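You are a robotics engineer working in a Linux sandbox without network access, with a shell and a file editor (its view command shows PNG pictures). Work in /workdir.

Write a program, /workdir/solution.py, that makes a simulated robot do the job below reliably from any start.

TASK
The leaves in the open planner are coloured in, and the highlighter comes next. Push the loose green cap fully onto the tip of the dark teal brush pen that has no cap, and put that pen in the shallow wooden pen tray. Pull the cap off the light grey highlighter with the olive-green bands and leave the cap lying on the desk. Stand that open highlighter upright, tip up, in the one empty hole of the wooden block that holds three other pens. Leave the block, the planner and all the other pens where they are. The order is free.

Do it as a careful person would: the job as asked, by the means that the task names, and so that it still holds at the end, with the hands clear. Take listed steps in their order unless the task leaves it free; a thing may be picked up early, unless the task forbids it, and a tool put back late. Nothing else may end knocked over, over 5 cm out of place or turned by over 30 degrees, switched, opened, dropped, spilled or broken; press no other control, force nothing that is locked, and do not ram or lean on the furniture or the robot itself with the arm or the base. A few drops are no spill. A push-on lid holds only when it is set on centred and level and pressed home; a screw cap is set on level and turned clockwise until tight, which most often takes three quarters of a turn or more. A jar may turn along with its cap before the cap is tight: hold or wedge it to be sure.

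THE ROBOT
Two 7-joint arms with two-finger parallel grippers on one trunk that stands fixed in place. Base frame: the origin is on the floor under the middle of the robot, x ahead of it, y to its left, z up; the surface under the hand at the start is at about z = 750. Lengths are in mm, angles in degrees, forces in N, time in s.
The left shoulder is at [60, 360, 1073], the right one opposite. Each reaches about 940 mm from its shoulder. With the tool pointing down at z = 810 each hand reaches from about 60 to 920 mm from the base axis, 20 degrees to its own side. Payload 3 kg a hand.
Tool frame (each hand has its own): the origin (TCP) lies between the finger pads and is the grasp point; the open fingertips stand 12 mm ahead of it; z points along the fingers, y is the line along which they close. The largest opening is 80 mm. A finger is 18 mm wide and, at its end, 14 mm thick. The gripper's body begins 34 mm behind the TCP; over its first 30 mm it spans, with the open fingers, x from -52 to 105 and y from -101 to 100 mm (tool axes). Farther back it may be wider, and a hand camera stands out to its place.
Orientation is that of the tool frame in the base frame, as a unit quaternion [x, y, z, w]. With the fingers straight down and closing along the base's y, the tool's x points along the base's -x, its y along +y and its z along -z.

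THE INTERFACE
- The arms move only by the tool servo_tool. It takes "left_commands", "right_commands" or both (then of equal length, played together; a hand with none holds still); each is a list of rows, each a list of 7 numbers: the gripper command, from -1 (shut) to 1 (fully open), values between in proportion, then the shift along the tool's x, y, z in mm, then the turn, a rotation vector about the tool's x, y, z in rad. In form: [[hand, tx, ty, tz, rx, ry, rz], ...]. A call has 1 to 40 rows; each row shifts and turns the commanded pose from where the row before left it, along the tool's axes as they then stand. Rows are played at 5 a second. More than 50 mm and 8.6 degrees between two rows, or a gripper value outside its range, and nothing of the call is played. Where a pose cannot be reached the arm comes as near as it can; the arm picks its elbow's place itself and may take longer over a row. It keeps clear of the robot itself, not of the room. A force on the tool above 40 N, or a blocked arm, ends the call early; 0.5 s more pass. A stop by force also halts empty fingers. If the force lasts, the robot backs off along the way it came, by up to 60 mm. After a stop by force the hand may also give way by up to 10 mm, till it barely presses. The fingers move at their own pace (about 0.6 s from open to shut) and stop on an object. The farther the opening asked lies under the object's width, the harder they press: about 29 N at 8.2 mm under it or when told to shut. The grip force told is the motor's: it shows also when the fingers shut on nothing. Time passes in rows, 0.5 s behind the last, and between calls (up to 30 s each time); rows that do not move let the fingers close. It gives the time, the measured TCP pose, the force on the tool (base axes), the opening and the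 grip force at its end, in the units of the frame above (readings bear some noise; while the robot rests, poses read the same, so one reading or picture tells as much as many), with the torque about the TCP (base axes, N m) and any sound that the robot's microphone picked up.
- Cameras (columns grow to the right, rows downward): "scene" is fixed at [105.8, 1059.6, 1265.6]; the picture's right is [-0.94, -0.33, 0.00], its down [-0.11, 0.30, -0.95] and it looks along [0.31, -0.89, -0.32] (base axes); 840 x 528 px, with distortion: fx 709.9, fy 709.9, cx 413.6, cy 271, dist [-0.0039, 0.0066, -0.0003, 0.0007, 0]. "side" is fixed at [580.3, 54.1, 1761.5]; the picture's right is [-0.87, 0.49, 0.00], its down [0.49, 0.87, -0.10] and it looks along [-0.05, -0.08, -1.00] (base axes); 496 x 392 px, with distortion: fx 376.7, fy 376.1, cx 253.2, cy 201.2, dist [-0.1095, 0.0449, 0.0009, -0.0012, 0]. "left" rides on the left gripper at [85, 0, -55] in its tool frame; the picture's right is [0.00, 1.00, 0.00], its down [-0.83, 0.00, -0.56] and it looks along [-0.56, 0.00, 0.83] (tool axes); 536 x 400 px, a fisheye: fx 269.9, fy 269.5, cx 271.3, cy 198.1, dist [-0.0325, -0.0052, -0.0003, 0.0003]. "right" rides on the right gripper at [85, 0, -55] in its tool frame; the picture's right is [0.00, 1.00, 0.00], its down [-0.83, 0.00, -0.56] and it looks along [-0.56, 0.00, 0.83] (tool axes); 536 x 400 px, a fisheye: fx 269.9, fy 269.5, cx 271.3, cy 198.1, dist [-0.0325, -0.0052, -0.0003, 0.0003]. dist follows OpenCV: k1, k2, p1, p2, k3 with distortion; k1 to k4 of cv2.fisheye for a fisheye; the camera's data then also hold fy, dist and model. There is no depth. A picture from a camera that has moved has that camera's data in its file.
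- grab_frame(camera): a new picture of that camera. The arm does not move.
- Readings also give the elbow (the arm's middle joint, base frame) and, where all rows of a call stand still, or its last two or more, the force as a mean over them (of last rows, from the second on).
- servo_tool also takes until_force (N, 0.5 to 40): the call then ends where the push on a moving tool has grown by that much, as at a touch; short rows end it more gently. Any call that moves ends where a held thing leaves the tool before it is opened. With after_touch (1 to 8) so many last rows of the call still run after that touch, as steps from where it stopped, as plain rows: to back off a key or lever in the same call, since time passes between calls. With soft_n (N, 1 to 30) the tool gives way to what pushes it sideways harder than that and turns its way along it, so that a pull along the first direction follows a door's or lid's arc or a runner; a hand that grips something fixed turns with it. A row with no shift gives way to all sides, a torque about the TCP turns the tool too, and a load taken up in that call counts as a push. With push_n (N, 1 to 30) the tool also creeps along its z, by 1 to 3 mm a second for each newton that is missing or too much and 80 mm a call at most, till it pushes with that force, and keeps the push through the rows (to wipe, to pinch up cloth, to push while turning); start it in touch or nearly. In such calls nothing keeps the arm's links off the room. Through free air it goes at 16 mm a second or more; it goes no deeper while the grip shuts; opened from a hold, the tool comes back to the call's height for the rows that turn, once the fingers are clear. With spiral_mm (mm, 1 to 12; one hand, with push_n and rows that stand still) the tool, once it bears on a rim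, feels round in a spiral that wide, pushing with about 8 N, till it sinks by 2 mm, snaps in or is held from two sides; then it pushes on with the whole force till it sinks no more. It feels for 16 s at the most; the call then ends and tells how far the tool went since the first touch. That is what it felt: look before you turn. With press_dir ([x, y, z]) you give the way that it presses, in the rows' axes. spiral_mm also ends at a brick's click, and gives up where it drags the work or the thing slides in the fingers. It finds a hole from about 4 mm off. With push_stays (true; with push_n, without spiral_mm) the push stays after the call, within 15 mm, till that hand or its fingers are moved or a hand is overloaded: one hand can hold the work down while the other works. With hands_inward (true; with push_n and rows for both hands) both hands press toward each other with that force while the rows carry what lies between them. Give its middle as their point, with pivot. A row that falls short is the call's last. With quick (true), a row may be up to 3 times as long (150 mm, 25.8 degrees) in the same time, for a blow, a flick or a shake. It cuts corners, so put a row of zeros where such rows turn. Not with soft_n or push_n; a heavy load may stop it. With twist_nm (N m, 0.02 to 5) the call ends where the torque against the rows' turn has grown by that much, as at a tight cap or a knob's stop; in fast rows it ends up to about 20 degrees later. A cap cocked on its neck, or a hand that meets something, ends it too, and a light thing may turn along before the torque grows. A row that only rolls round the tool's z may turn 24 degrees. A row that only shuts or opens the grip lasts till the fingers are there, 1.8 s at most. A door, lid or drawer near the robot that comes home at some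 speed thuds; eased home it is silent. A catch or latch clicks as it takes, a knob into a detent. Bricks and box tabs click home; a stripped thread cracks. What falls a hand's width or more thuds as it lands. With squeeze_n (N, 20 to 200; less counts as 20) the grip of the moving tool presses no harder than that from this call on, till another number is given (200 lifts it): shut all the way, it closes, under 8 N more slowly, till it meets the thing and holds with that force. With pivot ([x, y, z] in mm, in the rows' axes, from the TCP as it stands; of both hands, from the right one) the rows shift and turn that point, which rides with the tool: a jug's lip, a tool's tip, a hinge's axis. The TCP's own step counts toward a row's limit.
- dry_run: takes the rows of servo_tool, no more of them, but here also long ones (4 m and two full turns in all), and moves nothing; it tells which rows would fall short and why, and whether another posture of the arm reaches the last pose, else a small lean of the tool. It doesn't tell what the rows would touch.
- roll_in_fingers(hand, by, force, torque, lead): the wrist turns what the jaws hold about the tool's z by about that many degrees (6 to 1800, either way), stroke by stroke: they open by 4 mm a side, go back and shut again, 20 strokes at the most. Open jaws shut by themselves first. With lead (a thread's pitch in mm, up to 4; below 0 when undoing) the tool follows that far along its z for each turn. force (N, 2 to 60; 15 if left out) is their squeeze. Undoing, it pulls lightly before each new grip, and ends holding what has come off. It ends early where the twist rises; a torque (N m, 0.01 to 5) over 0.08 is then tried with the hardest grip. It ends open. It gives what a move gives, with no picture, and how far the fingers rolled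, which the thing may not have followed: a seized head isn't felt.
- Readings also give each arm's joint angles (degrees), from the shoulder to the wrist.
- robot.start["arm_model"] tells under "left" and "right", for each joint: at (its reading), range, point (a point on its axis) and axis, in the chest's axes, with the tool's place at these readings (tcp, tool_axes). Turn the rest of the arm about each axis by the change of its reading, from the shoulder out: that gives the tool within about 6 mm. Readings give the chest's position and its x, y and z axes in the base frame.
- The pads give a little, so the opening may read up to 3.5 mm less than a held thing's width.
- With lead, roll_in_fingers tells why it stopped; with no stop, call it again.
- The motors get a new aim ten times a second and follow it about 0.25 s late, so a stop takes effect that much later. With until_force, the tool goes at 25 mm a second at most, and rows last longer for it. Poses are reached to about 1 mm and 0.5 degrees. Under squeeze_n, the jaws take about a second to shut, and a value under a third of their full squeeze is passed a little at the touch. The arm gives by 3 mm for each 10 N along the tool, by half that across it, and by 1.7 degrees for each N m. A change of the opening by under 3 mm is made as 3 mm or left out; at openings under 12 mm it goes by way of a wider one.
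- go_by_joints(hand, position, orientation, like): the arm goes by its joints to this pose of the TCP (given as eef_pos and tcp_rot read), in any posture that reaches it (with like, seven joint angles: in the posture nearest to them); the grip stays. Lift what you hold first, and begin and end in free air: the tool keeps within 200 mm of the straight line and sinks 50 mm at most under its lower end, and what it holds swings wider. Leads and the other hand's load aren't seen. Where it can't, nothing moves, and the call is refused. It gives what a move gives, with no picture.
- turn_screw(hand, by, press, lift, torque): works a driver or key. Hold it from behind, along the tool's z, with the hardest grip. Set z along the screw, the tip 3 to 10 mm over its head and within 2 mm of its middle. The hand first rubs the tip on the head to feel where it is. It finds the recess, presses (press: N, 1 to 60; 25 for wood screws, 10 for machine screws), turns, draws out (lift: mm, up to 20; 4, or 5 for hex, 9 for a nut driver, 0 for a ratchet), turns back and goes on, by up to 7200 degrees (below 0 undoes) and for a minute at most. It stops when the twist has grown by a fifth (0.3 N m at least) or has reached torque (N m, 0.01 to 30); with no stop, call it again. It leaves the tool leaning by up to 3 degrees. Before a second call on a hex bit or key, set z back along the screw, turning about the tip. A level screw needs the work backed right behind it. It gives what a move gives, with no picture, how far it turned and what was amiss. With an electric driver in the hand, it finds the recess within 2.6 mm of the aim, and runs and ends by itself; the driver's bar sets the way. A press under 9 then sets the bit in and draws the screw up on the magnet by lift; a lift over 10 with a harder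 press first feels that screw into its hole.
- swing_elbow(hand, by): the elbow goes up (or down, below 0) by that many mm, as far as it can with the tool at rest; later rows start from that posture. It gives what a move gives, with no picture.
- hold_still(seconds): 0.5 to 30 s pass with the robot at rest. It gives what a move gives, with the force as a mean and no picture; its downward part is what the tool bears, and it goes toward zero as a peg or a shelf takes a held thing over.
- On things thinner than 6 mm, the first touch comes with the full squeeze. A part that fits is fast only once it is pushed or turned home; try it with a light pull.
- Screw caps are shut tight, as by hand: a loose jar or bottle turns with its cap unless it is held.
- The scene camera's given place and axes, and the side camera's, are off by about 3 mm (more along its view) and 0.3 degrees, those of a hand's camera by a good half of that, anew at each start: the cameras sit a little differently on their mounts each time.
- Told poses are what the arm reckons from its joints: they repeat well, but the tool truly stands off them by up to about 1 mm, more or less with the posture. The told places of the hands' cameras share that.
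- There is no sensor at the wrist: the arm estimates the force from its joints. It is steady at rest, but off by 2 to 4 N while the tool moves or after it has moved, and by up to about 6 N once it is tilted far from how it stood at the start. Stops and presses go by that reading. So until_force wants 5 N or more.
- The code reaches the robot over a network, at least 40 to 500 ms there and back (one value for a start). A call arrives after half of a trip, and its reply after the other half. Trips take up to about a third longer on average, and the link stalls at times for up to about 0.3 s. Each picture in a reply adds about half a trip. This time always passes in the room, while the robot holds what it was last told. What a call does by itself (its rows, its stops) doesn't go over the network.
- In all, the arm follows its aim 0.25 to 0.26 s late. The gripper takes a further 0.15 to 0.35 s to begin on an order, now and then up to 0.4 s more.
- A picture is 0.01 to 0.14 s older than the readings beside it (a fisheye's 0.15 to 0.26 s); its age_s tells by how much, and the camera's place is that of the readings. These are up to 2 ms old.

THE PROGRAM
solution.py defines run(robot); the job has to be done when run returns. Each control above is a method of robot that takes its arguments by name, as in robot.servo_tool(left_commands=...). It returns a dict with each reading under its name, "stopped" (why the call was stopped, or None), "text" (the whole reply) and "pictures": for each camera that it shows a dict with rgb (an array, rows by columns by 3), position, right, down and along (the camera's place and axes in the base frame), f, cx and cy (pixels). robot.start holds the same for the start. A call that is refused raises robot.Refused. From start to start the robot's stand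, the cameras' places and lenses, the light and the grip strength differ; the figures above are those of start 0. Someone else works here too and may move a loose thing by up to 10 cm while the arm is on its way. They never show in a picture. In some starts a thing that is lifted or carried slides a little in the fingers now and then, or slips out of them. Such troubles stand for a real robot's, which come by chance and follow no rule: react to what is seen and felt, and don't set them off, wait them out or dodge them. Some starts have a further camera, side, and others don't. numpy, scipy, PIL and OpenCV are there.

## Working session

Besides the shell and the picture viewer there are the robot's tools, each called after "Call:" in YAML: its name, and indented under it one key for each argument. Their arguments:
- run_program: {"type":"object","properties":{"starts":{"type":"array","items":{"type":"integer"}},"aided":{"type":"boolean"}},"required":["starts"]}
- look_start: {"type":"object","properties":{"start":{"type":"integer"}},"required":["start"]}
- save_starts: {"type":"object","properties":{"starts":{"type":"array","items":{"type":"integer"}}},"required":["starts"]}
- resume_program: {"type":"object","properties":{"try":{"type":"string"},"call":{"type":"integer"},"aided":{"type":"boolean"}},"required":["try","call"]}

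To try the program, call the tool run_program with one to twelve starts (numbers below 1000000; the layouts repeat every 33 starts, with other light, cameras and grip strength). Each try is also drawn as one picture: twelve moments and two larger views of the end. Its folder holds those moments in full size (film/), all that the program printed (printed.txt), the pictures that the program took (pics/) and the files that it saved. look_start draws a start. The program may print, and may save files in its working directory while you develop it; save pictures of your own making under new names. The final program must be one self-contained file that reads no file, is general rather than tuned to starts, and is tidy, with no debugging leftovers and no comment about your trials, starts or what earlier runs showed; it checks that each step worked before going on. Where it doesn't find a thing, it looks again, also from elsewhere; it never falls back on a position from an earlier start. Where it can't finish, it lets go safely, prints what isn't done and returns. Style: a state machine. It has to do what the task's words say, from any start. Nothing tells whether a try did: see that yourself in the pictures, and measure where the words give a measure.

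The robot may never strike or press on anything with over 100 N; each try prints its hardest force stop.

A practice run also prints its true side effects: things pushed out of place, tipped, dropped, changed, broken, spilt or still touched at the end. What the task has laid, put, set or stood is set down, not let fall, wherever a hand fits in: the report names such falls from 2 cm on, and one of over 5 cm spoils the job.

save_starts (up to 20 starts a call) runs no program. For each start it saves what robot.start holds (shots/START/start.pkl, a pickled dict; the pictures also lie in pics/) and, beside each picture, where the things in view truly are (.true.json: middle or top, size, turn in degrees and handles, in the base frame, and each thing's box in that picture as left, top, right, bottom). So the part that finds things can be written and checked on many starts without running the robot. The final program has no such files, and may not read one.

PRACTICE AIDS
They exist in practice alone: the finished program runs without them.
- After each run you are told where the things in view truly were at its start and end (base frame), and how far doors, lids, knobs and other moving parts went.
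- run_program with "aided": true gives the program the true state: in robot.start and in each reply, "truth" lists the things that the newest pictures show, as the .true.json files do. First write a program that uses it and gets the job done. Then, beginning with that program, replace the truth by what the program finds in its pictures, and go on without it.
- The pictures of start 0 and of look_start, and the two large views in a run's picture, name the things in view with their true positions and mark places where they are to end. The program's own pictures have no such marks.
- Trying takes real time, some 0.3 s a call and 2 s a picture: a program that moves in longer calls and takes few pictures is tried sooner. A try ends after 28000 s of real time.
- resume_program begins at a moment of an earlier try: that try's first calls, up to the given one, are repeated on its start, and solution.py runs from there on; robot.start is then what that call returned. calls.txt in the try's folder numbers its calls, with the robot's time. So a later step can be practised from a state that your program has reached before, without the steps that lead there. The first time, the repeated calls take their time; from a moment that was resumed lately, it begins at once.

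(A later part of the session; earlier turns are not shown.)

View /workdir/view/a.png

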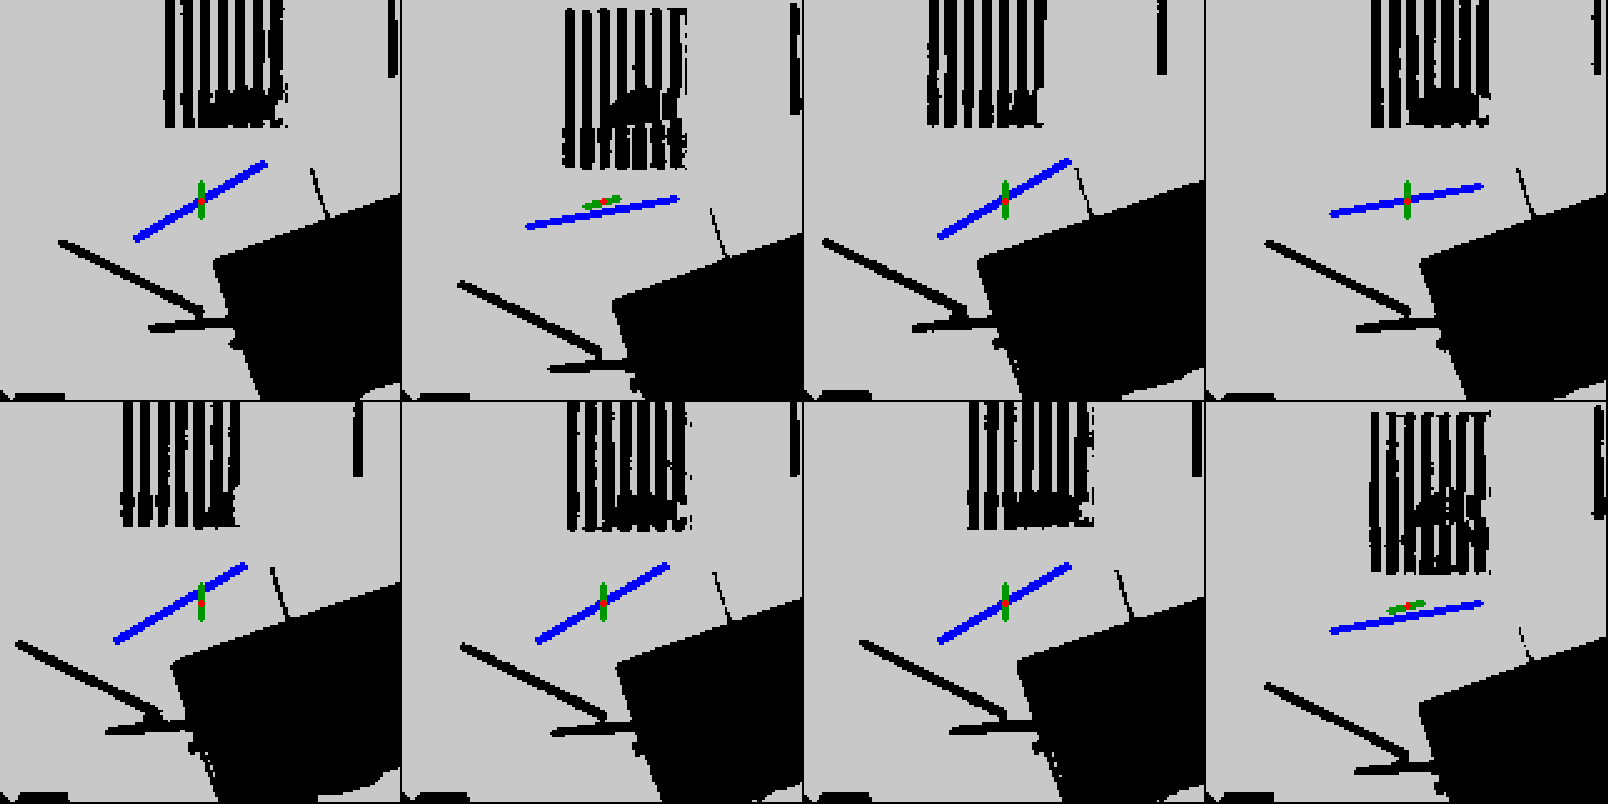

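Call:
run_program:
  starts: [6,7]
  aided: true

```text
start 6: the program ran to its end; ended at 529 s after 230 calls; force stops 1, the hardest at 58 N; side effects: none; picture: runs/013_start6/film.png
truly, at the start (base frame, mm): sage brush pen middle [818.0, -104.0, 767.0], turned 13.0 degrees; pen tray top [500.0, -150.0, 755.0], turned -90.0 degrees; olive highlighter middle [468.0, 100.0, 756.0], turned -90.0 degrees; marker stand's hole top [570.0, 256.0, 754.0], turned 90.0 degrees; blush highlighter cap middle [571.0, 230.0, 872.0], turned 180.0 degrees; sepia fineliner cap middle [571.0, 204.0, 872.0], turned 180.0 degrees; black fineliner cap middle [571.0, 178.0, 872.0], turned 180.0 degrees; blush highlighter middle [570.0, 230.0, 816.0], turned 180.0 degrees; sepia fineliner middle [570.0, 204.0, 816.0], turned 180.0 degrees; black fineliner middle [570.0, 178.0, 816.0], turned 180.0 degrees; marker stand middle [570.0, 217.0, 779.0], turned 90.0 degrees; sand pen cap middle [535.0, 330.0, 756.0], turned 90.0 degrees; ochre pen cap middle [535.0, 380.0, 756.0], turned 90.0 degrees; sand brush pen middle [611.0, 330.0, 755.0], turned 90.0 degrees; ochre brush pen middle [611.0, 380.0, 755.0], turned 90.0 degrees; brick pen cap middle [570.0, -167.0, 761.0], turned -90.0 degrees
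truly, at the end (base frame, mm): sage brush pen middle [507.0, -221.0, 760.0], turned 90.0 degrees; pen tray top [500.0, -150.0, 755.0], turned -90.0 degrees; olive highlighter middle [570.0, 256.0, 816.0], turned 0.0 degrees; marker stand's hole top [570.0, 256.0, 754.0], turned 90.0 degrees; blush highlighter cap middle [571.0, 230.0, 872.0], turned 180.0 degrees; sepia fineliner cap middle [571.0, 204.0, 872.0], turned 180.0 degrees; black fineliner cap middle [571.0, 178.0, 872.0], turned 180.0 degrees; blush highlighter middle [570.0, 230.0, 816.0], turned 180.0 degrees; sepia fineliner middle [570.0, 204.0, 816.0], turned 180.0 degrees; sand pen cap middle [535.0, 330.0, 756.0], turned 90.0 degrees; black fineliner middle [570.0, 178.0, 816.0], turned 180.0 degrees; ochre pen cap middle [535.0, 380.0, 756.0], turned 90.0 degrees; sand brush pen middle [611.0, 330.0, 755.0], turned 90.0 degrees; marker stand middle [570.0, 217.0, 779.0], turned 90.0 degrees; ochre brush pen middle [611.0, 380.0, 755.0], turned 90.0 degrees; eraser middle [630.0, -420.0, 756.0], turned -70.0 degrees
truly, parts that move: binder clip lever turns from 0 (shut) to 67 (open) degrees: 32.9 at the start, 32.2 to 33.4 on the way, 32.3 at the end; planner cover turns from 0 (shut) to 180 (open) degrees: 177.9 at the start, 177.9 to 177.9 on the way, 177.9 at the end; binder clip lever turns from 0 (shut) to 68 (open) degrees: 31.4 at the start, 31.4 to 31.4 on the way, 31.4 at the end; label printer's power key slides from 0 (shut) to 2 (open) mm: -0 at the start, -0 to -0 on the way, -0 at the end; ink pad lid turns from 0 (shut) to 175 (open) degrees: -0 at the start, -0 to -0 on the way, -0 at the end; print key slides from 0 (shut) to 2 (open) mm: -0 at the start, -0 to -0 on the way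, -0 at the end

Trouble while trying to stand the highlighter in the block: the open highlighter is nowhere to be seen
512.5 c228 RECOVER
529.5 c230 WITHDRAW
Not done: stand the highlighter in the block
                                                                                                                                                                                                                                                                                                                                                                                                                                                                                                                                                                                                                                                                                                                                                                                                                                                                                                                                                                                                                                                                                                                                                                                                                                                                                                                                                                                                                                                                                                                                                                                                                                                                                                                                                                                                                                                                                                                                                                                                                                                                                                                                                                                                                                                                                    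    
END 529.5 c230 {'mate': 1, 'lay_cap': 1, 'stand': 8} ['lay_cap', 'mate', 'press', 'stow', 'uncap', 'withdraw']

start 7: the program ran to its end; ended at 489 s after 206 calls; force stops 1, the hardest at 45 N; side effects: none; picture: runs/013_start7/film.png
truly, at the start (base frame, mm): sage brush pen middle [768.0, -154.0, 767.0], turned 13.0 degrees; pen tray top [450.0, -200.0, 755.0], turned -90.0 degrees; olive highlighter middle [418.0, 50.0, 756.0], turned -90.0 degrees; marker stand's hole top [520.0, 206.0, 754.0], turned 90.0 degrees; blush highlighter cap middle [521.0, 180.0, 872.0], turned 180.0 degrees; sepia fineliner cap middle [521.0, 154.0, 872.0], turned 180.0 degrees; black fineliner cap middle [521.0, 128.0, 872.0], turned 180.0 degrees; blush highlighter middle [520.0, 180.0, 816.0], turned 180.0 degrees; sepia fineliner middle [520.0, 154.0, 816.0], turned 180.0 degrees; sand brush pen middle [561.0, 280.0, 755.0], turned 90.0 degrees; black fineliner middle [520.0, 128.0, 816.0], turned 180.0 degrees; ochre brush pen middle [561.0, 330.0, 755.0], turned 90.0 degrees; marker stand middle [520.0, 167.0, 779.0], turned 90.0 degrees; sand pen cap middle [485.0, 280.0, 756.0], turned 90.0 degrees; ochre pen cap middle [485.0, 330.0, 756.0], turned 90.0 degrees; binder clip lever middle [701.0, 131.0, 765.0], turned to 32.9 degrees (shut 0.0, open 67.0)
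truly, at the end (base frame, mm): sage brush pen middle [452.0, -272.0, 760.0], turned 90.0 degrees; pen tray top [450.0, -200.0, 755.0], turned -90.0 degrees; olive highlighter middle [522.0, 208.0, 816.0], turned 0.0 degrees; marker stand's hole top [521.0, 207.0, 754.0], turned 89.0 degrees; blush highlighter cap middle [522.0, 181.0, 872.0], turned 179.0 degrees; sepia fineliner cap middle [521.0, 155.0, 872.0], turned 179.0 degrees; black fineliner cap middle [521.0, 129.0, 872.0], turned 179.0 degrees; ochre brush pen middle [561.0, 330.0, 755.0], turned 90.0 degrees; blush highlighter middle [521.0, 181.0, 816.0], turned 179.0 degrees; sand brush pen middle [561.0, 280.0, 755.0], turned 90.0 degrees; ochre pen cap middle [485.0, 330.0, 756.0], turned 90.0 degrees; sand pen cap middle [485.0, 280.0, 756.0], turned 90.0 degrees; sepia fineliner middle [520.0, 155.0, 816.0], turned 179.0 degrees; brick pen cap middle [520.0, -217.0, 761.0], turned -90.0 degrees; eraser middle [580.0, -470.0, 756.0], turned -70.0 degrees; mist pen cap middle [522.0, -197.0, 761.0], turned -90.0 degrees
truly, parts that move: binder clip lever turns from 0 (shut) to 67 (open) degrees: 32.9 at the start, 32.3 to 32.9 on the way, 32.3 at the end; binder clip lever turns from 0 (shut) to 67 (open) degrees: 32.9 at the start, 32.3 to 33.1 on the way, 32.3 at the end; binder clip lever turns from 0 (shut) to 68 (open) degrees: 31.4 at the start, 31.4 to 31.4 on the way, 31.4 at the end; planner cover turns from 0 (shut) to 180 (open) degrees: 177.9 at the start, 177.9 to 177.9 on the way, 177.9 at the end; binder clip lever turns from 0 (shut) to 68 (open) degrees: 31.4 at the start, 31.4 to 31.4 on the way, 31.4 at the end; ink pad lid turns from 0 (shut) to 175 (open) degrees: -0 at the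 start, -0 to -0 on the way, -0 at the end; label printer's power key slides from 0 (shut) to 2 (open) mm: -0 at the start, -0 to -0 on the way, -0 at the end
highlighter
Trouble while trying to stand the highlighter in the block: the open highlighter is nowhere to be seen
474.9 c204 RECOVER
488.9 c206 WITHDRAW
Not done: stand the highlighter in the block
                                                                                                                                                                                                                                                                                                                                                                                                                                                                                                                                                                                                                                                                                                                                                                                                                                                                                                                                                                                                                                                                                                                                                                                                                                                                                                                                                                                                                                                                                                                                                                                                                                                                                                                                                                                                                                                                                                                                                                                                                                                                                                                          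                                                                                                                                                              
END 488.9 c206 {'lay_cap': 1, 'stand': 8} ['lay_cap', 'mate', 'press', 'stow', 'uncap', 'withdraw']
```

```bash
cd /workdir; cut -c1-210 runs/013_start6/printed.txt | grep -v '^ *$' | head -190
```

```text
  0.0 c0 SURVEY brush pen
    scan v02r brush pen         0.79/1.0 [ 482.5 -142.2  748.7] az-180 el-2 err[-335.5  -38.2  -18.3]
    scan v02r brush pen         0.72/1.0 [ 488.2 -143.6  758.4] az1 el-4 err[-329.8  -39.6   -8.6]
    scan v03l brush pen         0.87/1.0 [ 816.3 -107.5  767.4] az98 el9 err[-1.7 -3.5  0.4]
    scan v03l brush pen         0.85/1.0 [ 825.1 -123.5  753.3] az-83 el-6 err[  7.1 -19.5 -13.7]
    scan v04r brush pen         0.93/1.0 [817.3 -98.1 766.4] az94 el1 err[-0.7  5.9 -0.6]
    scan v04r brush pen         0.79/1.0 [822.4 -99.2 758.8] az-88 el2 err[ 4.4  4.8 -8.2]
    scan v03l green cap         0.97/1.0 [720.1  43.8 760.8] az60 el1 err[ 0.1 -4.2 -6.2]
    scan v04r green cap         0.89/1.0 [720.   56.3 762.5] az61 el1 err[-0.   8.3 -4.5]
    scan v01l highlighter       0.89/1.0 [466.   97.7 754.2] az180 el-0 err[-2.  -2.3 -1.8]
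    scan v01l highlighter       0.59/1.0 [422.5  97.9 754.4] az1 el-0 err[-45.5  -2.1  -1.6]
    scan v02r highlighter       0.78/1.0 [465.8 103.  761.3] az178 el-2 err[-2.2  3.   5.3]
    scan v01l pen tray          0.81/1.0 [ 497.8 -152.6  749.2] az-0 el0
    scan v01l pen tray          0.68/1.0 [ 498.1 -111.8  749.6] az-0 el-0
    scan v02r pen tray          0.80/1.0 [ 498.3 -147.1  750. ] az180 el-0
    scan v02r pen tray          0.80/1.0 [ 498.3 -147.1  749.9] az-0 el0
    scan v03l pen tray          0.55/0.7 [ 845.5 -289.4  750.2] az63 el-0
    scan v03l pen tray          0.53/0.7 [ 641.3 -128.3  750.4] az20 el0
    scan v04r pen tray          0.55/0.7 [ 961.5 -361.2  749.9] az83 el0
    scan v01l wooden block      0.91/1.0 [569.1 215.1 749.7] az89 el-0
    scan v01l wooden block      0.78/1.0 [568.9 214.9 749.9] az-89 el-0
    scan v02r wooden block      0.88/0.7 [570.7 223.7 750. ] az-93 el0
    scan v02r wooden block      0.74/1.0 [559.5 147.1 750.2] az76 el-0
    scan v03l wooden block      0.98/0.8 [569.2 216.1 749.7] az90 el-0
    scan v03l wooden block      0.72/1.0 [608.3 253.1 749.8] az177 el-0
  5.3 c6 FETCH brush pen
    scan v05r brush pen         0.95/1.0 [ 820.7 -100.8  758.9] az98 el2 err[ 2.7  3.2 -8.1]
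    scan v05r brush pen         0.84/1.0 [ 822.6 -113.   756.2] az-82 el-0 err[  4.6  -9.  -10.8]
    see  v05r brush pen         0.96/1.0 [ 820.7 -101.2  760.4] az98 el3 err[ 2.7  2.8 -6.6]
       he base axes)
       he base axes)
    see  v06r brush pen         0.95/0.9 [ 820.6 -104.1  766.2] az99 el8 err[ 2.6 -0.1 -0.8]
    see  v07r brush pen         0.93/0.9 [ 820.7 -107.2  766.1] az98 el10 err[ 2.7 -3.2 -0.9]
        48.1 c18 STOP stopped in row 11 (right hand): the force on the tool changed by as much as was asked; the commanded pose now lies on the row's line, as far along as the tool got [[0.3, -0.4, 1.7]]
     50.8 c18 touch right True at [ 824.6 -135.1  774.9] off [-0.  -1.2  9.4]
     52.6 c19 jaws right 0 9.0 22.0
    see  v08r brush pen*        0.96/0.5 [25.3  1.8 12.7] az-0 el-0 err[ 2.8 -4.3 -0.5]
    fuse brush pen [26.4  0.4  9.4] az-0 el-0  err[ 1.3 -4.   2.9]
 54.3 c21 PUT_DOWN right
    spot 0.0 [ 630. -130.  750.] az180 el0
    see  v10r brush pen*        0.94/0.5 [20.3  1.9 12.8] az-0 el-1 err[ 9.8  2.3 -1. ]
    fuse brush pen [20.6  0.7 11. ] az-0 el-2  err[9.9 1.1 0.9]
    spot 178.2 [ 645. -130.  750.] az100 el0
        66.1 c27 STOP stopped in row 17 (right hand): the force on the tool changed by as much as was asked; the commanded pose now lies on the row's line, as far along as the tool got [[-0.3, 2.7, 3.4]]
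     70.0 c27 touch right True at [ 642.7 -109.4  767.2] off [0.4 0.5 8.5]
     71.8 c28 jaws right 22 22.1 0.1
    scan v11r brush pen         0.89/1.0 [ 645.3 -140.2  754.2] az-80 el0 err[-1.7 -1.2 -0.8]
    scan v11r brush pen         0.83/1.0 [ 472.4 -149.   759.7] az180 el-5 err[-174.6  -10.     4.7]
    see  v11r brush pen         0.90/1.0 [ 645.1 -139.   754.7] az-80 el2 err[-1.9 -0.  -0.3]
 75.7 c31 FETCH brush pen
    scan v12r brush pen         0.89/1.0 [ 645.3 -140.1  753.6] az-80 el-0 err[-1.7 -1.1 -1.4]
    scan v12r brush pen         0.82/1.0 [ 472.4 -148.8  759.9] az179 el-5 err[-174.6   -9.8    4.9]
    see  v12r brush pen         0.89/1.0 [ 645.3 -140.1  753.6] az-80 el-0 err[-1.7 -1.1 -1.4]
    see  v13r brush pen         0.93/1.0 [ 645.6 -139.1  752.6] az-80 el-1 err[-1.4 -0.1 -2.4]
    see  v14r brush pen         0.90/1.0 [ 645.9 -140.1  755.1] az-80 el0 err[-1.1 -1.1  0.1]
        88.8 c40 STOP stopped in row 16 (right hand): the force on the tool changed by as much as was asked; the commanded pose now lies on the row's line, as far along as the tool got [[-0.4, 0.7, 3.5]]
     92.5 c40 touch right True at [ 651.4 -173.5  762.5] off [-0.3  0.1  3.4]
     94.3 c41 jaws right 0 9.3 22.3
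    see  v15r brush pen*        0.98/0.5 [-33.8   1.8   6.6] az0 el-1 err[-1.6 -1.7 -0.3]
    fuse brush pen [-33.9   0.4   6.7] az0 el-1  err[-0.2 -1.4 -0.4]
 96.1 c43 FETCH green cap
    scan v16l green cap         0.97/1.0 [717.9  49.6 763. ] az60 el2 err[-2.1  1.6 -4. ]
    see  v16l green cap         0.97/1.0 [718.   49.7 763.5] az60 el2 err[-2.   1.7 -3.5]
    see  v17l green cap         0.98/1.0 [718.2  49.6 766.1] az60 el1 err[-1.8  1.6 -0.9]
    see  v18l green cap         0.97/1.0 [718.5  50.  766.8] az60 el2 err[-1.5  2.  -0.2]
       118.2 c53 STOP stopped in row 15 (left hand): the force on the tool changed by as much as was asked; the commanded pose now lies on the row's line, as far along as the tool got [[0.5, -0.3, 0.2]]
    121.7 c53 touch left True at [720.8  54.2 775.4] off [-0.1 -0.   5.8]
    123.5 c54 jaws left 0 12.2 22.5
    see  v19l green cap*        0.90/0.2 [-3.8 -1.5  6.9] az-0 el-0 err[-0.9  1.9  0.2]
    fuse green cap [-3.9 -0.3  6.2] az-0 el-1  err[0.1 1.2 1. ]
125.2 c56 MATE
    spot 0.0 [ 636. -130.  750.] az180 el0
    see  v20r brush pen*        0.99/0.5 [-34.4   2.    7. ] az-0 el-0 err[1.6 0.6 1.3]
    fuse brush pen [-34.3   0.7   6.8] az0 el-0  err[0.4 0.4 1.4]
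       138.3 c61 STOP stopped in row 9 (right hand): the force on the tool changed by as much as was asked; the commanded pose now lies on the row's line, as far along as the tool got [[2.5, 1.8, 4.3]]
    140.8 c61 touch right True at [ 635.7 -135.9  875.2] off [0.4 0.7 9.9]
    see  v21l green cap*        0.84/0.4 [-1.4 -1.7  7.1] az0 el4 err[2.1 0.2 4. ]
    see  v21l brush pen*        0.84/0.1 [-34.9   2.5   4.4] az-0 el2 err[ 2.4 -2.6  0.2]
    see  v21l brush pen*        0.71/0.3 [-23.6   2.9   6. ] az0 el21 err[ 2.7 -0.9 11.5]
    see  v22r green cap*        0.99/0.5 [-4.2 -2.1  6.8] az0 el-2 err[2.4 0.5 1.1]
    see  v22r brush pen*        0.97/0.5 [-33.5   2.    6.8] az-0 el-1 err[ 1.8 -0.2  1.6]
    fuse green cap [-3.1 -0.9  7.4] az0 el1  err[ 1.2 -0.   2.2]
    fuse brush pen [-33.7   0.7   6.8] az0 el0  err[ 0.5 -0.2  1.4]
    see  v23l green cap*        0.95/0.3 [-2.7 -1.6  6.7] az-0 el1 err[1.9 1.4 2.9]
    see  v23l brush pen*        0.92/0.1 [-33.4   1.5   7. ] az0 el0 err[ 1.3 -0.   1.7]
    see  v23l brush pen*        0.77/0.0 [-37.9   3.2   7.1] az1 el9 err[ 3.   0.1 -2.9]
    see  v24r green cap*        0.98/0.6 [-3.3 -2.1  7.5] az0 el-1 err[2.4 0.6 2.4]
    see  v24r brush pen*        0.97/0.5 [-33.7   2.    6.9] az-0 el-1 err[ 1.8 -0.1  1.3]
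    fuse green cap [-3.6 -0.9  6.9] az0 el2  err[1.2 1.2 2.1]
    fuse brush pen [-34.5   0.7   6.9] az0 el-0  err[ 0.5 -0.1  0.6]
    153.9 c70 touch left False at [ 635.7 -123.1  950.3] off [ 0.4 -0.5  0.1]
       153.9 c71 STOP stopped in row 22 (left hand): the force on the tool changed by as much as was asked; the commanded pose now lies on the row's line, as far along as the tool got [[-2.2, 1.2, 0.2]]
    159.0 c71 touch left True at [ 635.8 -122.1  921.5] off [0.5 0.6 6.3]
    160.7 c72 jaws left 25 25.0 0.1
162.3 c73 PRESS
    164.2 c74 jaws left 0 0.0 17.5
       165.6 c76 STOP stopped in row 16 (left hand): the force on the tool changed by as much as was asked; the commanded pose now lies on the row's line, as far along as the tool got [[-0.1, 0.2, 0.3]]
    169.3 c76 touch left True at [ 636.5 -129.   948.8] off [ 0.2 -0.6  5.6]
       heard: snap
       169.3 c77 STOP stopped in row 15 (left hand): the force on the tool changed by as much as was asked; the commanded pose now lies on the row's line, as far along as the tool got [[0.5, 0.1, 1.1]]
    172.8 c77 touch left True at [ 636.6 -130.   947.8] off [ 0.1 -1.  27. ]
    see  v25r capped brush pen* 0.94/0.5 [-32.9   1.9   7.9] az0 el-2 err[1.8 1.7 2.2]
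    see  v25r brush pen*        0.47/0.4 [-30.    1.6   3. ] az-1 el-9 err[ 1.5 -3.2  5.1]
178.9 c80 STOW
    scan v26r pen tray          0.83/0.9 [ 498.5 -147.1  749.7] az-0 el-0
    scan v26r pen tray          0.83/0.9 [ 498.5 -147.1  749.7] az180 el0
    see  v26r pen tray          0.83/0.9 [ 498.5 -147.1  749.6] az-0 el0
    see  v27r pen tray          0.85/0.7 [ 498.4 -147.7  750. ] az0 el0
    see  v27r capped brush pen* 0.85/0.5 [-32.6   1.9   6.5] az0 el-2 err[-2.6  1.9 -0.1]
    fuse pen tray [ 498.8 -148.8  749.7] az0 el-0 
    fuse capped brush pen [-33.2   0.9   7.1] az0 el-2  err[-2.   1.  -0.7]
       195.4 c86 STOP stopped in row 18 (right hand): the force on the tool changed by as much as was asked; the commanded pose now lies on the row's line, as far along as the tool got [[1.5, 0.9, 2.0]]
    199.5 c86 touch right True at [ 471.1 -221.1  767.7] off [ 0.9 -0.3  8.4]
    201.3 c87 jaws right 22 22.4 0.0
    scan v28r capped brush pen  0.91/1.0 [ 504.7 -218.9  764.1] az180 el-3 err[-2.3  2.1  4.1]
    scan v28r capped brush pen  0.69/1.0 [492.1 -45.6 766.1] az-3 el5 err[-14.9 175.4   6.1]
    see  v01l capped brush pen  0.15/1.0 [ 507.3 -219.2  767.9] az-178 el1 err[-310.7 -115.2    0.9]
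    see  v02r capped brush pen  0.03/1.0 [ 500.2 -215.   771.5] az180 el-1 err[-317.8 -111.     4.5]
    see  v03l capped brush pen  0.00/0.0 [ 504.7 -218.9  764.1] az180 el-3 err[-313.3 -114.9   -2.9]
    see  v04r capped brush pen  0.06/0.3 [ 512.7 -221.   762.3] az179 el-1 err[-305.3 -117.    -4.7]
    see  v28r capped brush pen  0.91/1.0 [ 504.7 -218.9  764. ] az180 el-3 err[-2.3  2.1  4. ]
205.2 c90 FETCH highlighter
    210.5 c91 jaws left 80 80.0 0.0
    scan v29l highlighter       0.92/1.0 [466.4  98.3 756.1] az-180 el1 err[-1.6 -1.7  0.1]
    scan v29l highlighter       0.68/1.0 [422.7  97.9 757.3] az-0 el-2 err[-45.3  -2.1   1.3]
    see  v29l highlighter       0.92/1.0 [466.6  98.3 755. ] az-180 el1 err[-1.4 -1.7 -1. ]
    see  v30l highlighter       0.91/1.0 [466.2  98.1 756.2] az180 el0 err[-1.8 -1.9  0.2]
    see  v31l highlighter       0.85/1.0 [466.1  98.2 756.1] az180 el-0 err[-1.9 -1.8  0.1]
       229.5 c101 STOP stopped in row 16 (left hand): the force on the tool changed by as much as was asked; the commanded pose now lies on the row's line, as far along as the tool got [[0.9, -0.1, 2.2]]
    233.3 c101 touch left True at [449.   98.1 762.5] off [ 0.9 -0.2  2.9]
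    235.1 c102 jaws left 0 10.2 21.5
    see  v32l highlighter*      0.92/0.5 [-17.5  -1.9   6.2] az1 el0 err[-1.3 -1.3  0.5]
    fuse highlighter [-17.4  -0.4   6.4] az0 el-0  err[-1.4  0.2  0.3]
236.8 c104 UNCAP
    spot 0.0 [ 636. -130.  750.] az180 el0
    see  v33l highlighter*      0.87/0.5 [-15.8  -1.6   5.5] az0 el-1 err[1.4 1.7 3.4]
    see  v34r highlighter*      0.64/0.7 [-17.   -1.7   6.6] az-0 el-1 err[1.5 0.6 2.3]
    fuse highlighter [-16.6  -0.8   6.2] az0 el-1  err[0.6 1.1 2.7]
    256.2 c111 jaws right 0 12.5 21.8
       heard: pop
    see  v35l highlighter*      0.50/0.6 [-23.2  -1.8   9.3] az-0 el2 err[ 1.3 -2.1 -3.7]
    see  v35l open highlighter* 0.74/0.5 [-18.   -1.5   7.3] az-0 el-2 err[ 1.1 -0.1  1.5]
260.9 c114 LAY_CAP
    spot 0.0 [ 636. -130.  750.] az180 el0
       260.9 c115 STOP stopped in row 5 (right hand): the force on the tool passed its limit at 58 N (the readings are from after the stop) (hand on the other arm); the commanded pose is now th [[-1.8, 3.0, -3.
Trouble while trying to lay the highlighter's cap on the desk: stopped in row 5 (right hand): the force on the tool passed its limit at 58 N (the readings are from after the stop) (hand on the other arm); the c
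263.1 c115 RECOVER
270.4 c117 LAY_CAP
    spot 0.0 [ 636. -130.  750.] az180 el0
    see  v37r highlighter's cap* 0.93/0.6 [11.6  3.2  4.6] az1 el-1 err[-0.7  2.9 -0.3]
    fuse highlighter's cap [8.  1.3 5.6] az0 el0  err[ 2.6  1.  -2. ]
    spot 36.0 [ 633. -130.  750.] az100 el0
       284.0 c123 STOP stopped in row 17 (right hand): the force on the tool changed by as much as was asked; the commanded pose now lies on the row's line, as far along as the tool got [[-1.1, 1.9, 0.1]]
    288.1 c123 touch right True at [ 633.9 -122.7  762.5] off [ 1.1 -0.8  9.2]
    289.8 c124 jaws right 26 25.6 0.1
    scan v38r highlighter's cap 0.74/1.0 [ 637.  -131.9  758.6] az98 el-2 err[-2.  -2.9  3.6]
    scan v38r highlighter's cap 0.69/1.0 [ 637.  -129.2  756.4] az-79 el2 err[-2.  -0.2  1.4]
    see  v01l highlighter's cap 0.05/1.0 [ 634.6 -132.5  756.6] az97 el-1
    see  v02r highlighter's cap 0.04/1.0 [ 635.9 -132.3  756.8] az98 el-2
    see  v03l highlighter's cap 0.04/1.0 [ 637.4 -131.2  756.3] az98 el-2
    see  v04r highlighter's cap 0.03/1.0 [ 638.6 -131.4  758.3] az100 el-2
    see  v38r highlighter's cap 0.70/1.0 [ 637.  -129.1  754.9] az-79 el0 err[-2.  -0.1 -0.1]
293.8 c127 STAND
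    scan v39r wooden block      0.95/1.0 [566.8 219.3 749.4] az90 el-0
    scan v39r wooden block      0.82/1.0 [567.  219.4 749.7] az-90 el-0
    see  v39r wooden block      0.96/1.0 [567.3 219.4 749.1] az90 el-0
    see  v41r wooden block      0.96/1.0 [567.5 219.1 748.9] az90 el-0
    see  v40l open highlighter* 0.79/0.4 [-23.3  -2.2   8.5] az1 el-2 err[ 2.8 -2.   4. ]
    see  v41r open highlighter* 0.74/0.7 [-29.   -0.1   4. ] az-0 el0 err[ 0.7  2.6 -1.6]
    fuse wooden block [570.8 218.1 749.1] az90 el-0 
    fuse open highlighter [-26.   -0.6   6.5] az0 el0  err[1.2 0.2 1.4]
    see  v43r wooden block      0.96/0.9 [568.2 219.2 748.7] az90 el-0
    see  v42l open highlighter* 0.80/0.4 [-24.5  -2.1   9.2] az1 el-2 err[ 2.4 -1.8  2.5]
    see  v43r open highlighter* 0.73/0.7 [-28.9  -0.1   4.6] az0 el1 err[ 0.4  2.7 -1.9]
    fuse wooden block [570.9 218.2 749.1] az90 el-0 
    fuse open highlighter [-26.4  -0.7   6.8] az0 el1  err[1.  0.6 0.5]
    313.6 c138 touch left False at [570.1 264.2 890.1] off [-0.5 -0.3  0.2]
       313.6 c139 STOP stopped in row 34 (left hand): the force on the tool changed by as much as was asked; the commanded pose now lies on the row's line, as far along as the tool got [[-2.2, 2.1, 0.5]]
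    320.9 c139 touch left True at [570.1 263.5 843.4] off [-0.5 -0.9  6.5]
    322.6 c140 jaws left 23 23.0 0.1
    see  v44r open highlighter  0.57/1.0 [570.2 258.7 813.5] az22 el88 err[ 0.2  2.7 -2.5]
Trouble while trying to stand the highlighter in the block: the highlighter does not show in the hole
324.4 c142 RECOVER
332.2 c144 SURVEY open highlighter
Trouble while trying to stand the highlighter in the block: the open highlighter is nowhere to be seen
348.2 c156 RECOVER
365.5 c158 SURVEY open highlighter
Trouble while trying to stand the highlighter in the block: the open highlighter is nowhere to be seen
379.6 c170 RECOVER
395.9 c172 SURVEY open highlighter
```

```bash
cd /workdir && cut -c1-150 runs/013_start7/printed.txt | grep -v '^ *$' | grep -v STOP | sed -n 22,135p; grep -n "dry" runs/013_start6/calls.txt | head -5 | cut -c1-400
```

```text
    scan v02r wooden block      0.74/1.0 [514.6  88.7 749.8] az83 el-0
  5.4 c6 FETCH brush pen
    scan v05r brush pen         0.98/1.0 [ 768.4 -152.4  758. ] az98 el3 err[ 0.4  1.6 -9. ]
    scan v05r brush pen         0.94/0.8 [ 423.5 -194.5  762.6] az-179 el-2 err[-344.5  -40.5   -4.4]
    see  v05r brush pen         0.98/1.0 [ 768.4 -152.5  758.2] az98 el3 err[ 0.4  1.5 -8.8]
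    see  v06r brush pen         0.90/1.0 [ 769.4 -156.3  760.7] az98 el6 err[ 1.4 -2.3 -6.3]
    see  v07r brush pen         0.78/1.0 [ 769.7 -155.   763.4] az98 el7 err[ 1.7 -1.  -3.6]
     50.9 c16 touch right True at [ 765.5 -122.6  778.2] off [ 0.5 -0.6  6.9]
     53.1 c17 jaws right 0 9.1 27.2
    see  v08r brush pen*        0.94/0.5 [-31.7   1.4   6.9] az-0 el-1 err[ 1.6  1.1 -0.1]
    fuse brush pen [-32.4   0.3   6.6] az-0 el-1  err[0.6 0.2 0.1]
 54.9 c19 FETCH green cap
    scan v09l green cap         0.97/1.0 [670.5  -1.5 763.1] az61 el-0 err[ 0.5 -0.5 -3.9]
    see  v09l green cap         0.98/1.0 [670.6  -1.3 764.1] az61 el0 err[ 0.6 -0.3 -2.9]
    see  v10l green cap         0.98/1.0 [670.5  -2.  764.4] az61 el2 err[ 0.5 -1.  -2.6]
    see  v11l green cap         0.98/1.0 [671.   -0.9 765.6] az61 el3 err[ 1.   0.1 -1.4]
     77.1 c29 touch left True at [673.7   2.6 775.1] off [ 0.3 -0.8  6.6]
     78.8 c30 jaws left 0 11.8 27.1
    see  v12l green cap*        0.93/0.2 [-3.6  1.1  7.9] az-0 el-1 err[ 1.8  1.8 -0.8]
    fuse green cap [-3.5  0.2  6.6] az-0 el-1  err[1.  2.2 0.6]
 80.6 c32 MATE
    spot 0.0 [ 630. -130.  750.] az180 el0
    see  v13r brush pen*        0.97/0.5 [-32.3   1.2   7.2] az0 el-1 err[1.1 1.1 0.6]
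    fuse brush pen [-32.4   0.5   6.7] az0 el-0  err[0.3 0.6 0.5]
     96.6 c37 touch right True at [ 629.6 -135.9  872.4] off [0.2 0.5 8.9]
    see  v14l green cap*        0.92/0.3 [-3.8  0.9  7.4] az0 el1 err[-1.3  0.3  1.6]
    see  v14l brush pen*        0.88/0.1 [-32.9  -1.5   5. ] az0 el1 err[-1.8 -0.9 -0.4]
    see  v14l brush pen*        0.84/0.3 [-29.6  -1.4   6.2] az1 el17 err[-1.6  0.3  2.8]
    see  v15r green cap*        0.99/0.5 [-5.4 -1.7  6.5] az-0 el-0 err[ 1.2  1.2 -0. ]
    see  v15r brush pen*        0.97/0.5 [-32.2   1.2   7. ] az0 el-1 err[1.  1.1 0.3]
    fuse green cap [-4.6 -0.3  7.2] az-0 el1  err[-0.2  0.5  0.8]
    fuse brush pen [-31.8   0.    6.7] az0 el-1  err[-0.2  0.8  0.7]
    see  v16l green cap*        0.95/0.2 [-4.   1.   8.3] az-0 el-0 err[-0.7 -0.5  1.8]
    see  v16l brush pen*        0.93/0.1 [-30.2  -1.2   7. ] az0 el-1 err[-1.5  1.1  2.2]
    see  v16l brush pen*        0.75/0.0 [-38.6   1.6   6.9] az0 el9 err[ 1.4  1.  -6.2]
    see  v17r green cap*        0.99/0.6 [-4.8 -1.6  6.7] az0 el-4 err[1.9 1.1 1. ]
    see  v17r brush pen*        0.97/0.5 [-32.2   1.2   6.9] az0 el-1 err[1.  1.  0.3]
    fuse green cap [-4.4 -0.3  7.3] az0 el-0  err[0.6 0.5 1.4]
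    fuse brush pen [-31.9  -0.    6.7] az0 el-1  err[-0.2  0.8  0.6]
    109.9 c46 touch left False at [ 629.2 -124.   951.2] off [ 0.2 -0.2 -0.1]
    115.1 c47 touch left True at [ 629.1 -124.   921.9] off [-0.1 -0.6  5.6]
    116.9 c48 jaws left 25 25.1 0.1
118.5 c49 PRESS
    120.2 c50 jaws left 0 0.0 21.0
    125.6 c52 touch left True at [ 630.4 -131.   948.7] off [ 1.  -0.7  5.5]
       heard: snap
    129.0 c53 touch left True at [ 630.4 -131.4  947.2] off [ 0.  -0.4 26.5]
    see  v18r capped brush pen* 0.95/0.5 [-32.3   1.2   8.5] az0 el-1 err[1.1 2.1 0.1]
    see  v18r brush pen*        0.51/0.4 [-31.9   1.1   3.5] az0 el-7 err[ 1.  -2.8  0.5]
135.3 c56 STOW
    scan v19r pen tray          0.77/1.0 [ 446.  -199.6  748.5] az-0 el0
    scan v19r pen tray          0.74/0.9 [ 450.5 -204.2  748.4] az180 el-0
    see  v19r pen tray          0.77/0.9 [ 450.5 -199.6  748.3] az180 el-0
    see  v20r pen tray          0.84/0.7 [ 446.3 -199.2  748.3] az-0 el0
    see  v20r capped brush pen* 0.83/0.5 [-32.    1.1   7.8] az0 el-1 err[-0.1  1.4 -1.2]
    fuse pen tray [ 446.4 -200.   748.5] az-0 el0 
    fuse capped brush pen [-32.1   0.3   7.1] az0 el-1  err[ 0.   0.6 -0.5]
    155.5 c62 touch right True at [ 419.8 -270.7  767.6] off [1.1 0.5 8.9]
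    157.1 c63 jaws right 22 22.4 0.0
    scan v21r capped brush pen  0.92/1.0 [ 449.8 -270.8  762.1] az180 el-1 err[-2.2  1.2  2.1]
    scan v21r capped brush pen  0.66/1.0 [ 440.4 -101.7  769.8] az-3 el4 err[-11.6 170.3   9.8]
    see  v01l capped brush pen  0.25/0.6 [ 456.5 -272.7  776.4] az180 el-2 err[-311.5 -118.7    9.4]
    see  v02r capped brush pen  0.06/1.0 [ 450.8 -276.1  766.8] az-179 el-2 err[-317.2 -122.1   -0.2]
    see  v03l capped brush pen  0.00/0.0 [ 449.8 -270.8  762.1] az180 el-1 err[-318.2 -116.8   -4.9]
    see  v04r capped brush pen  0.09/0.2 [ 459.3 -271.1  755.5] az-179 el3 err[-308.7 -117.1  -11.5]
    see  v21r capped brush pen  0.92/1.0 [ 449.9 -270.8  762.1] az180 el-1 err[-2.1  1.2  2.1]
161.1 c66 FETCH highlighter
    166.4 c67 jaws left 80 79.8 0.1
    scan v22l highlighter       0.94/1.0 [416.2  50.3 753.8] az180 el1 err[-1.8  0.3 -2.2]
    scan v22l highlighter       0.67/1.0 [372.3  50.2 756.4] az-0 el-2 err[-45.7   0.2   0.4]
    see  v22l highlighter       0.94/1.0 [416.2  50.4 753.5] az180 el1 err[-1.8  0.4 -2.5]
    see  v23l highlighter       0.92/1.0 [416.1  50.7 754.3] az180 el0 err[-1.9  0.7 -1.7]
    see  v24l highlighter       0.88/1.0 [416.1  50.9 754.2] az-180 el-0 err[-1.9  0.9 -1.8]
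    189.4 c77 touch left True at [399.   50.5 762.1] off [ 0.9 -0.4  4.4]
    191.6 c78 jaws left 0 9.9 26.8
    see  v25l highlighter*      0.94/0.6 [-17.5   1.    7.8] az-0 el0 err[-1.4  1.3 -0.6]
    fuse highlighter [-17.3   0.2   7.2] az-0 el-0  err[-1.5  0.5  0. ]
193.3 c80 UNCAP
    spot 0.0 [ 630. -130.  750.] az180 el0
    see  v26l highlighter*      0.88/0.5 [-17.4   1.1   7.8] az-0 el0 err[-1.4 -1.3  0.7]
    see  v27r highlighter*      0.70/0.8 [-17.8  -0.6   5.9] az-1 el-0 err[0.3 0.6 0.3]
    fuse highlighter [-17.3   0.2   7.1] az-0 el-0  err[-0.5 -0.6  0.8]
    212.6 c87 jaws right 0 12.5 27.0
       heard: pop
    see  v28l highlighter*      0.42/0.5 [-28.    0.7   8.1] az-1 el1 err[-1.1 -1.5 -9.8]
    see  v28l open highlighter* 0.79/0.5 [-16.5   1.    7.2] az-0 el-0 err[-1.4 -0.6  1.7]
217.3 c90 LAY_CAP
    spot 0.0 [ 630. -130.  750.] az180 el0
Trouble while trying to lay the highlighter's cap on the desk: stopped in row 5 (right hand): the force on the tool passed its limit at 45 N (the read
219.5 c91 RECOVER
226.9 c93 LAY_CAP
    spot 0.0 [ 630. -130.  750.] az180 el0
    see  v30r highlighter's cap* 0.95/0.6 [8.9 2.5 5.7] az1 el-1 err[ 0.3  2.6 -0.9]
    fuse highlighter's cap [6.6 1.  5.4] az0 el-0  err[ 2.6  1.  -1. ]
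    spot 36.0 [ 630. -130.  750.] az180 el0
    241.7 c99 touch right True at [ 636.7 -129.9  762.6] off [0.1 1.1 9.5]
    243.5 c100 jaws right 26 25.5 0.1
    scan v31r highlighter's cap 0.70/1.0 [ 626.9 -126.3  758.2] az-177 el1 err[-0.1 -0.3  3.2]
    scan v31r highlighter's cap 0.67/1.0 [ 626.6 -126.   760. ] az2 el-0 err[-0.4 -0.   5. ]
    see  v01l highlighter's cap 0.06/1.0 [ 624.4 -128.   760.8] az-177 el2
    see  v02r highlighter's cap 0.05/1.0 [ 627.2 -126.9  757.5] az-177 el1
    see  v03l highlighter's cap 0.06/1.0 [ 628.  -126.7  759.7] az-178 el0
    see  v04r highlighter's cap 0.05/1.0 [ 628.1 -123.5  756.8] az-176 el1
    see  v31r highlighter's cap 0.70/1.0 [ 627.1 -126.2  757.2] az-177 el1 err[ 0.1 -0.2  2.2]
247.5 c103 STAND
    253.1 c104 MOVE ERR right [405.  153.8 972.5] [ 1.9  1.8 -0.5] 0.3 [52.0, 12.3, 3.8, 125.2, -45.0, 22.4, 69.8]
    scan v32r wooden block      0.95/1.0 [520.  168.3 749.2] az90 el-0
    scan v32r wooden block      0.83/1.0 [520.1 168.3 749.7] az-91 el0
    see  v32r wooden block      0.95/1.0 [520.  168.3 749.1] az90 el-0
    see  v34r wooden block      0.95/1.0 [520.  168.5 748.8] az90 el-0
    see  v33l open highlighter* 0.83/0.4 [-24.3   0.9  10.2] az0 el-3 err[-0.8 -3.6  4.6]
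    see  v34r open highlighter* 0.77/0.7 [-28.9  -0.7   5.6] az-0 el-0 err[0.8 0.9 0. ]
    fuse wooden block [522.1 168.  749.1] az90 el-0 
    fuse open highlighter [-26.4   0.5   7.5] az0 el-0  err[-0.4 -1.   2.5]
10:10 41.7 s dry_run
11:11 41.7 s dry_run
12:12 41.8 s dry_run
34:34 82.0 s dry_run
47:47 112.2 s dry_run
```

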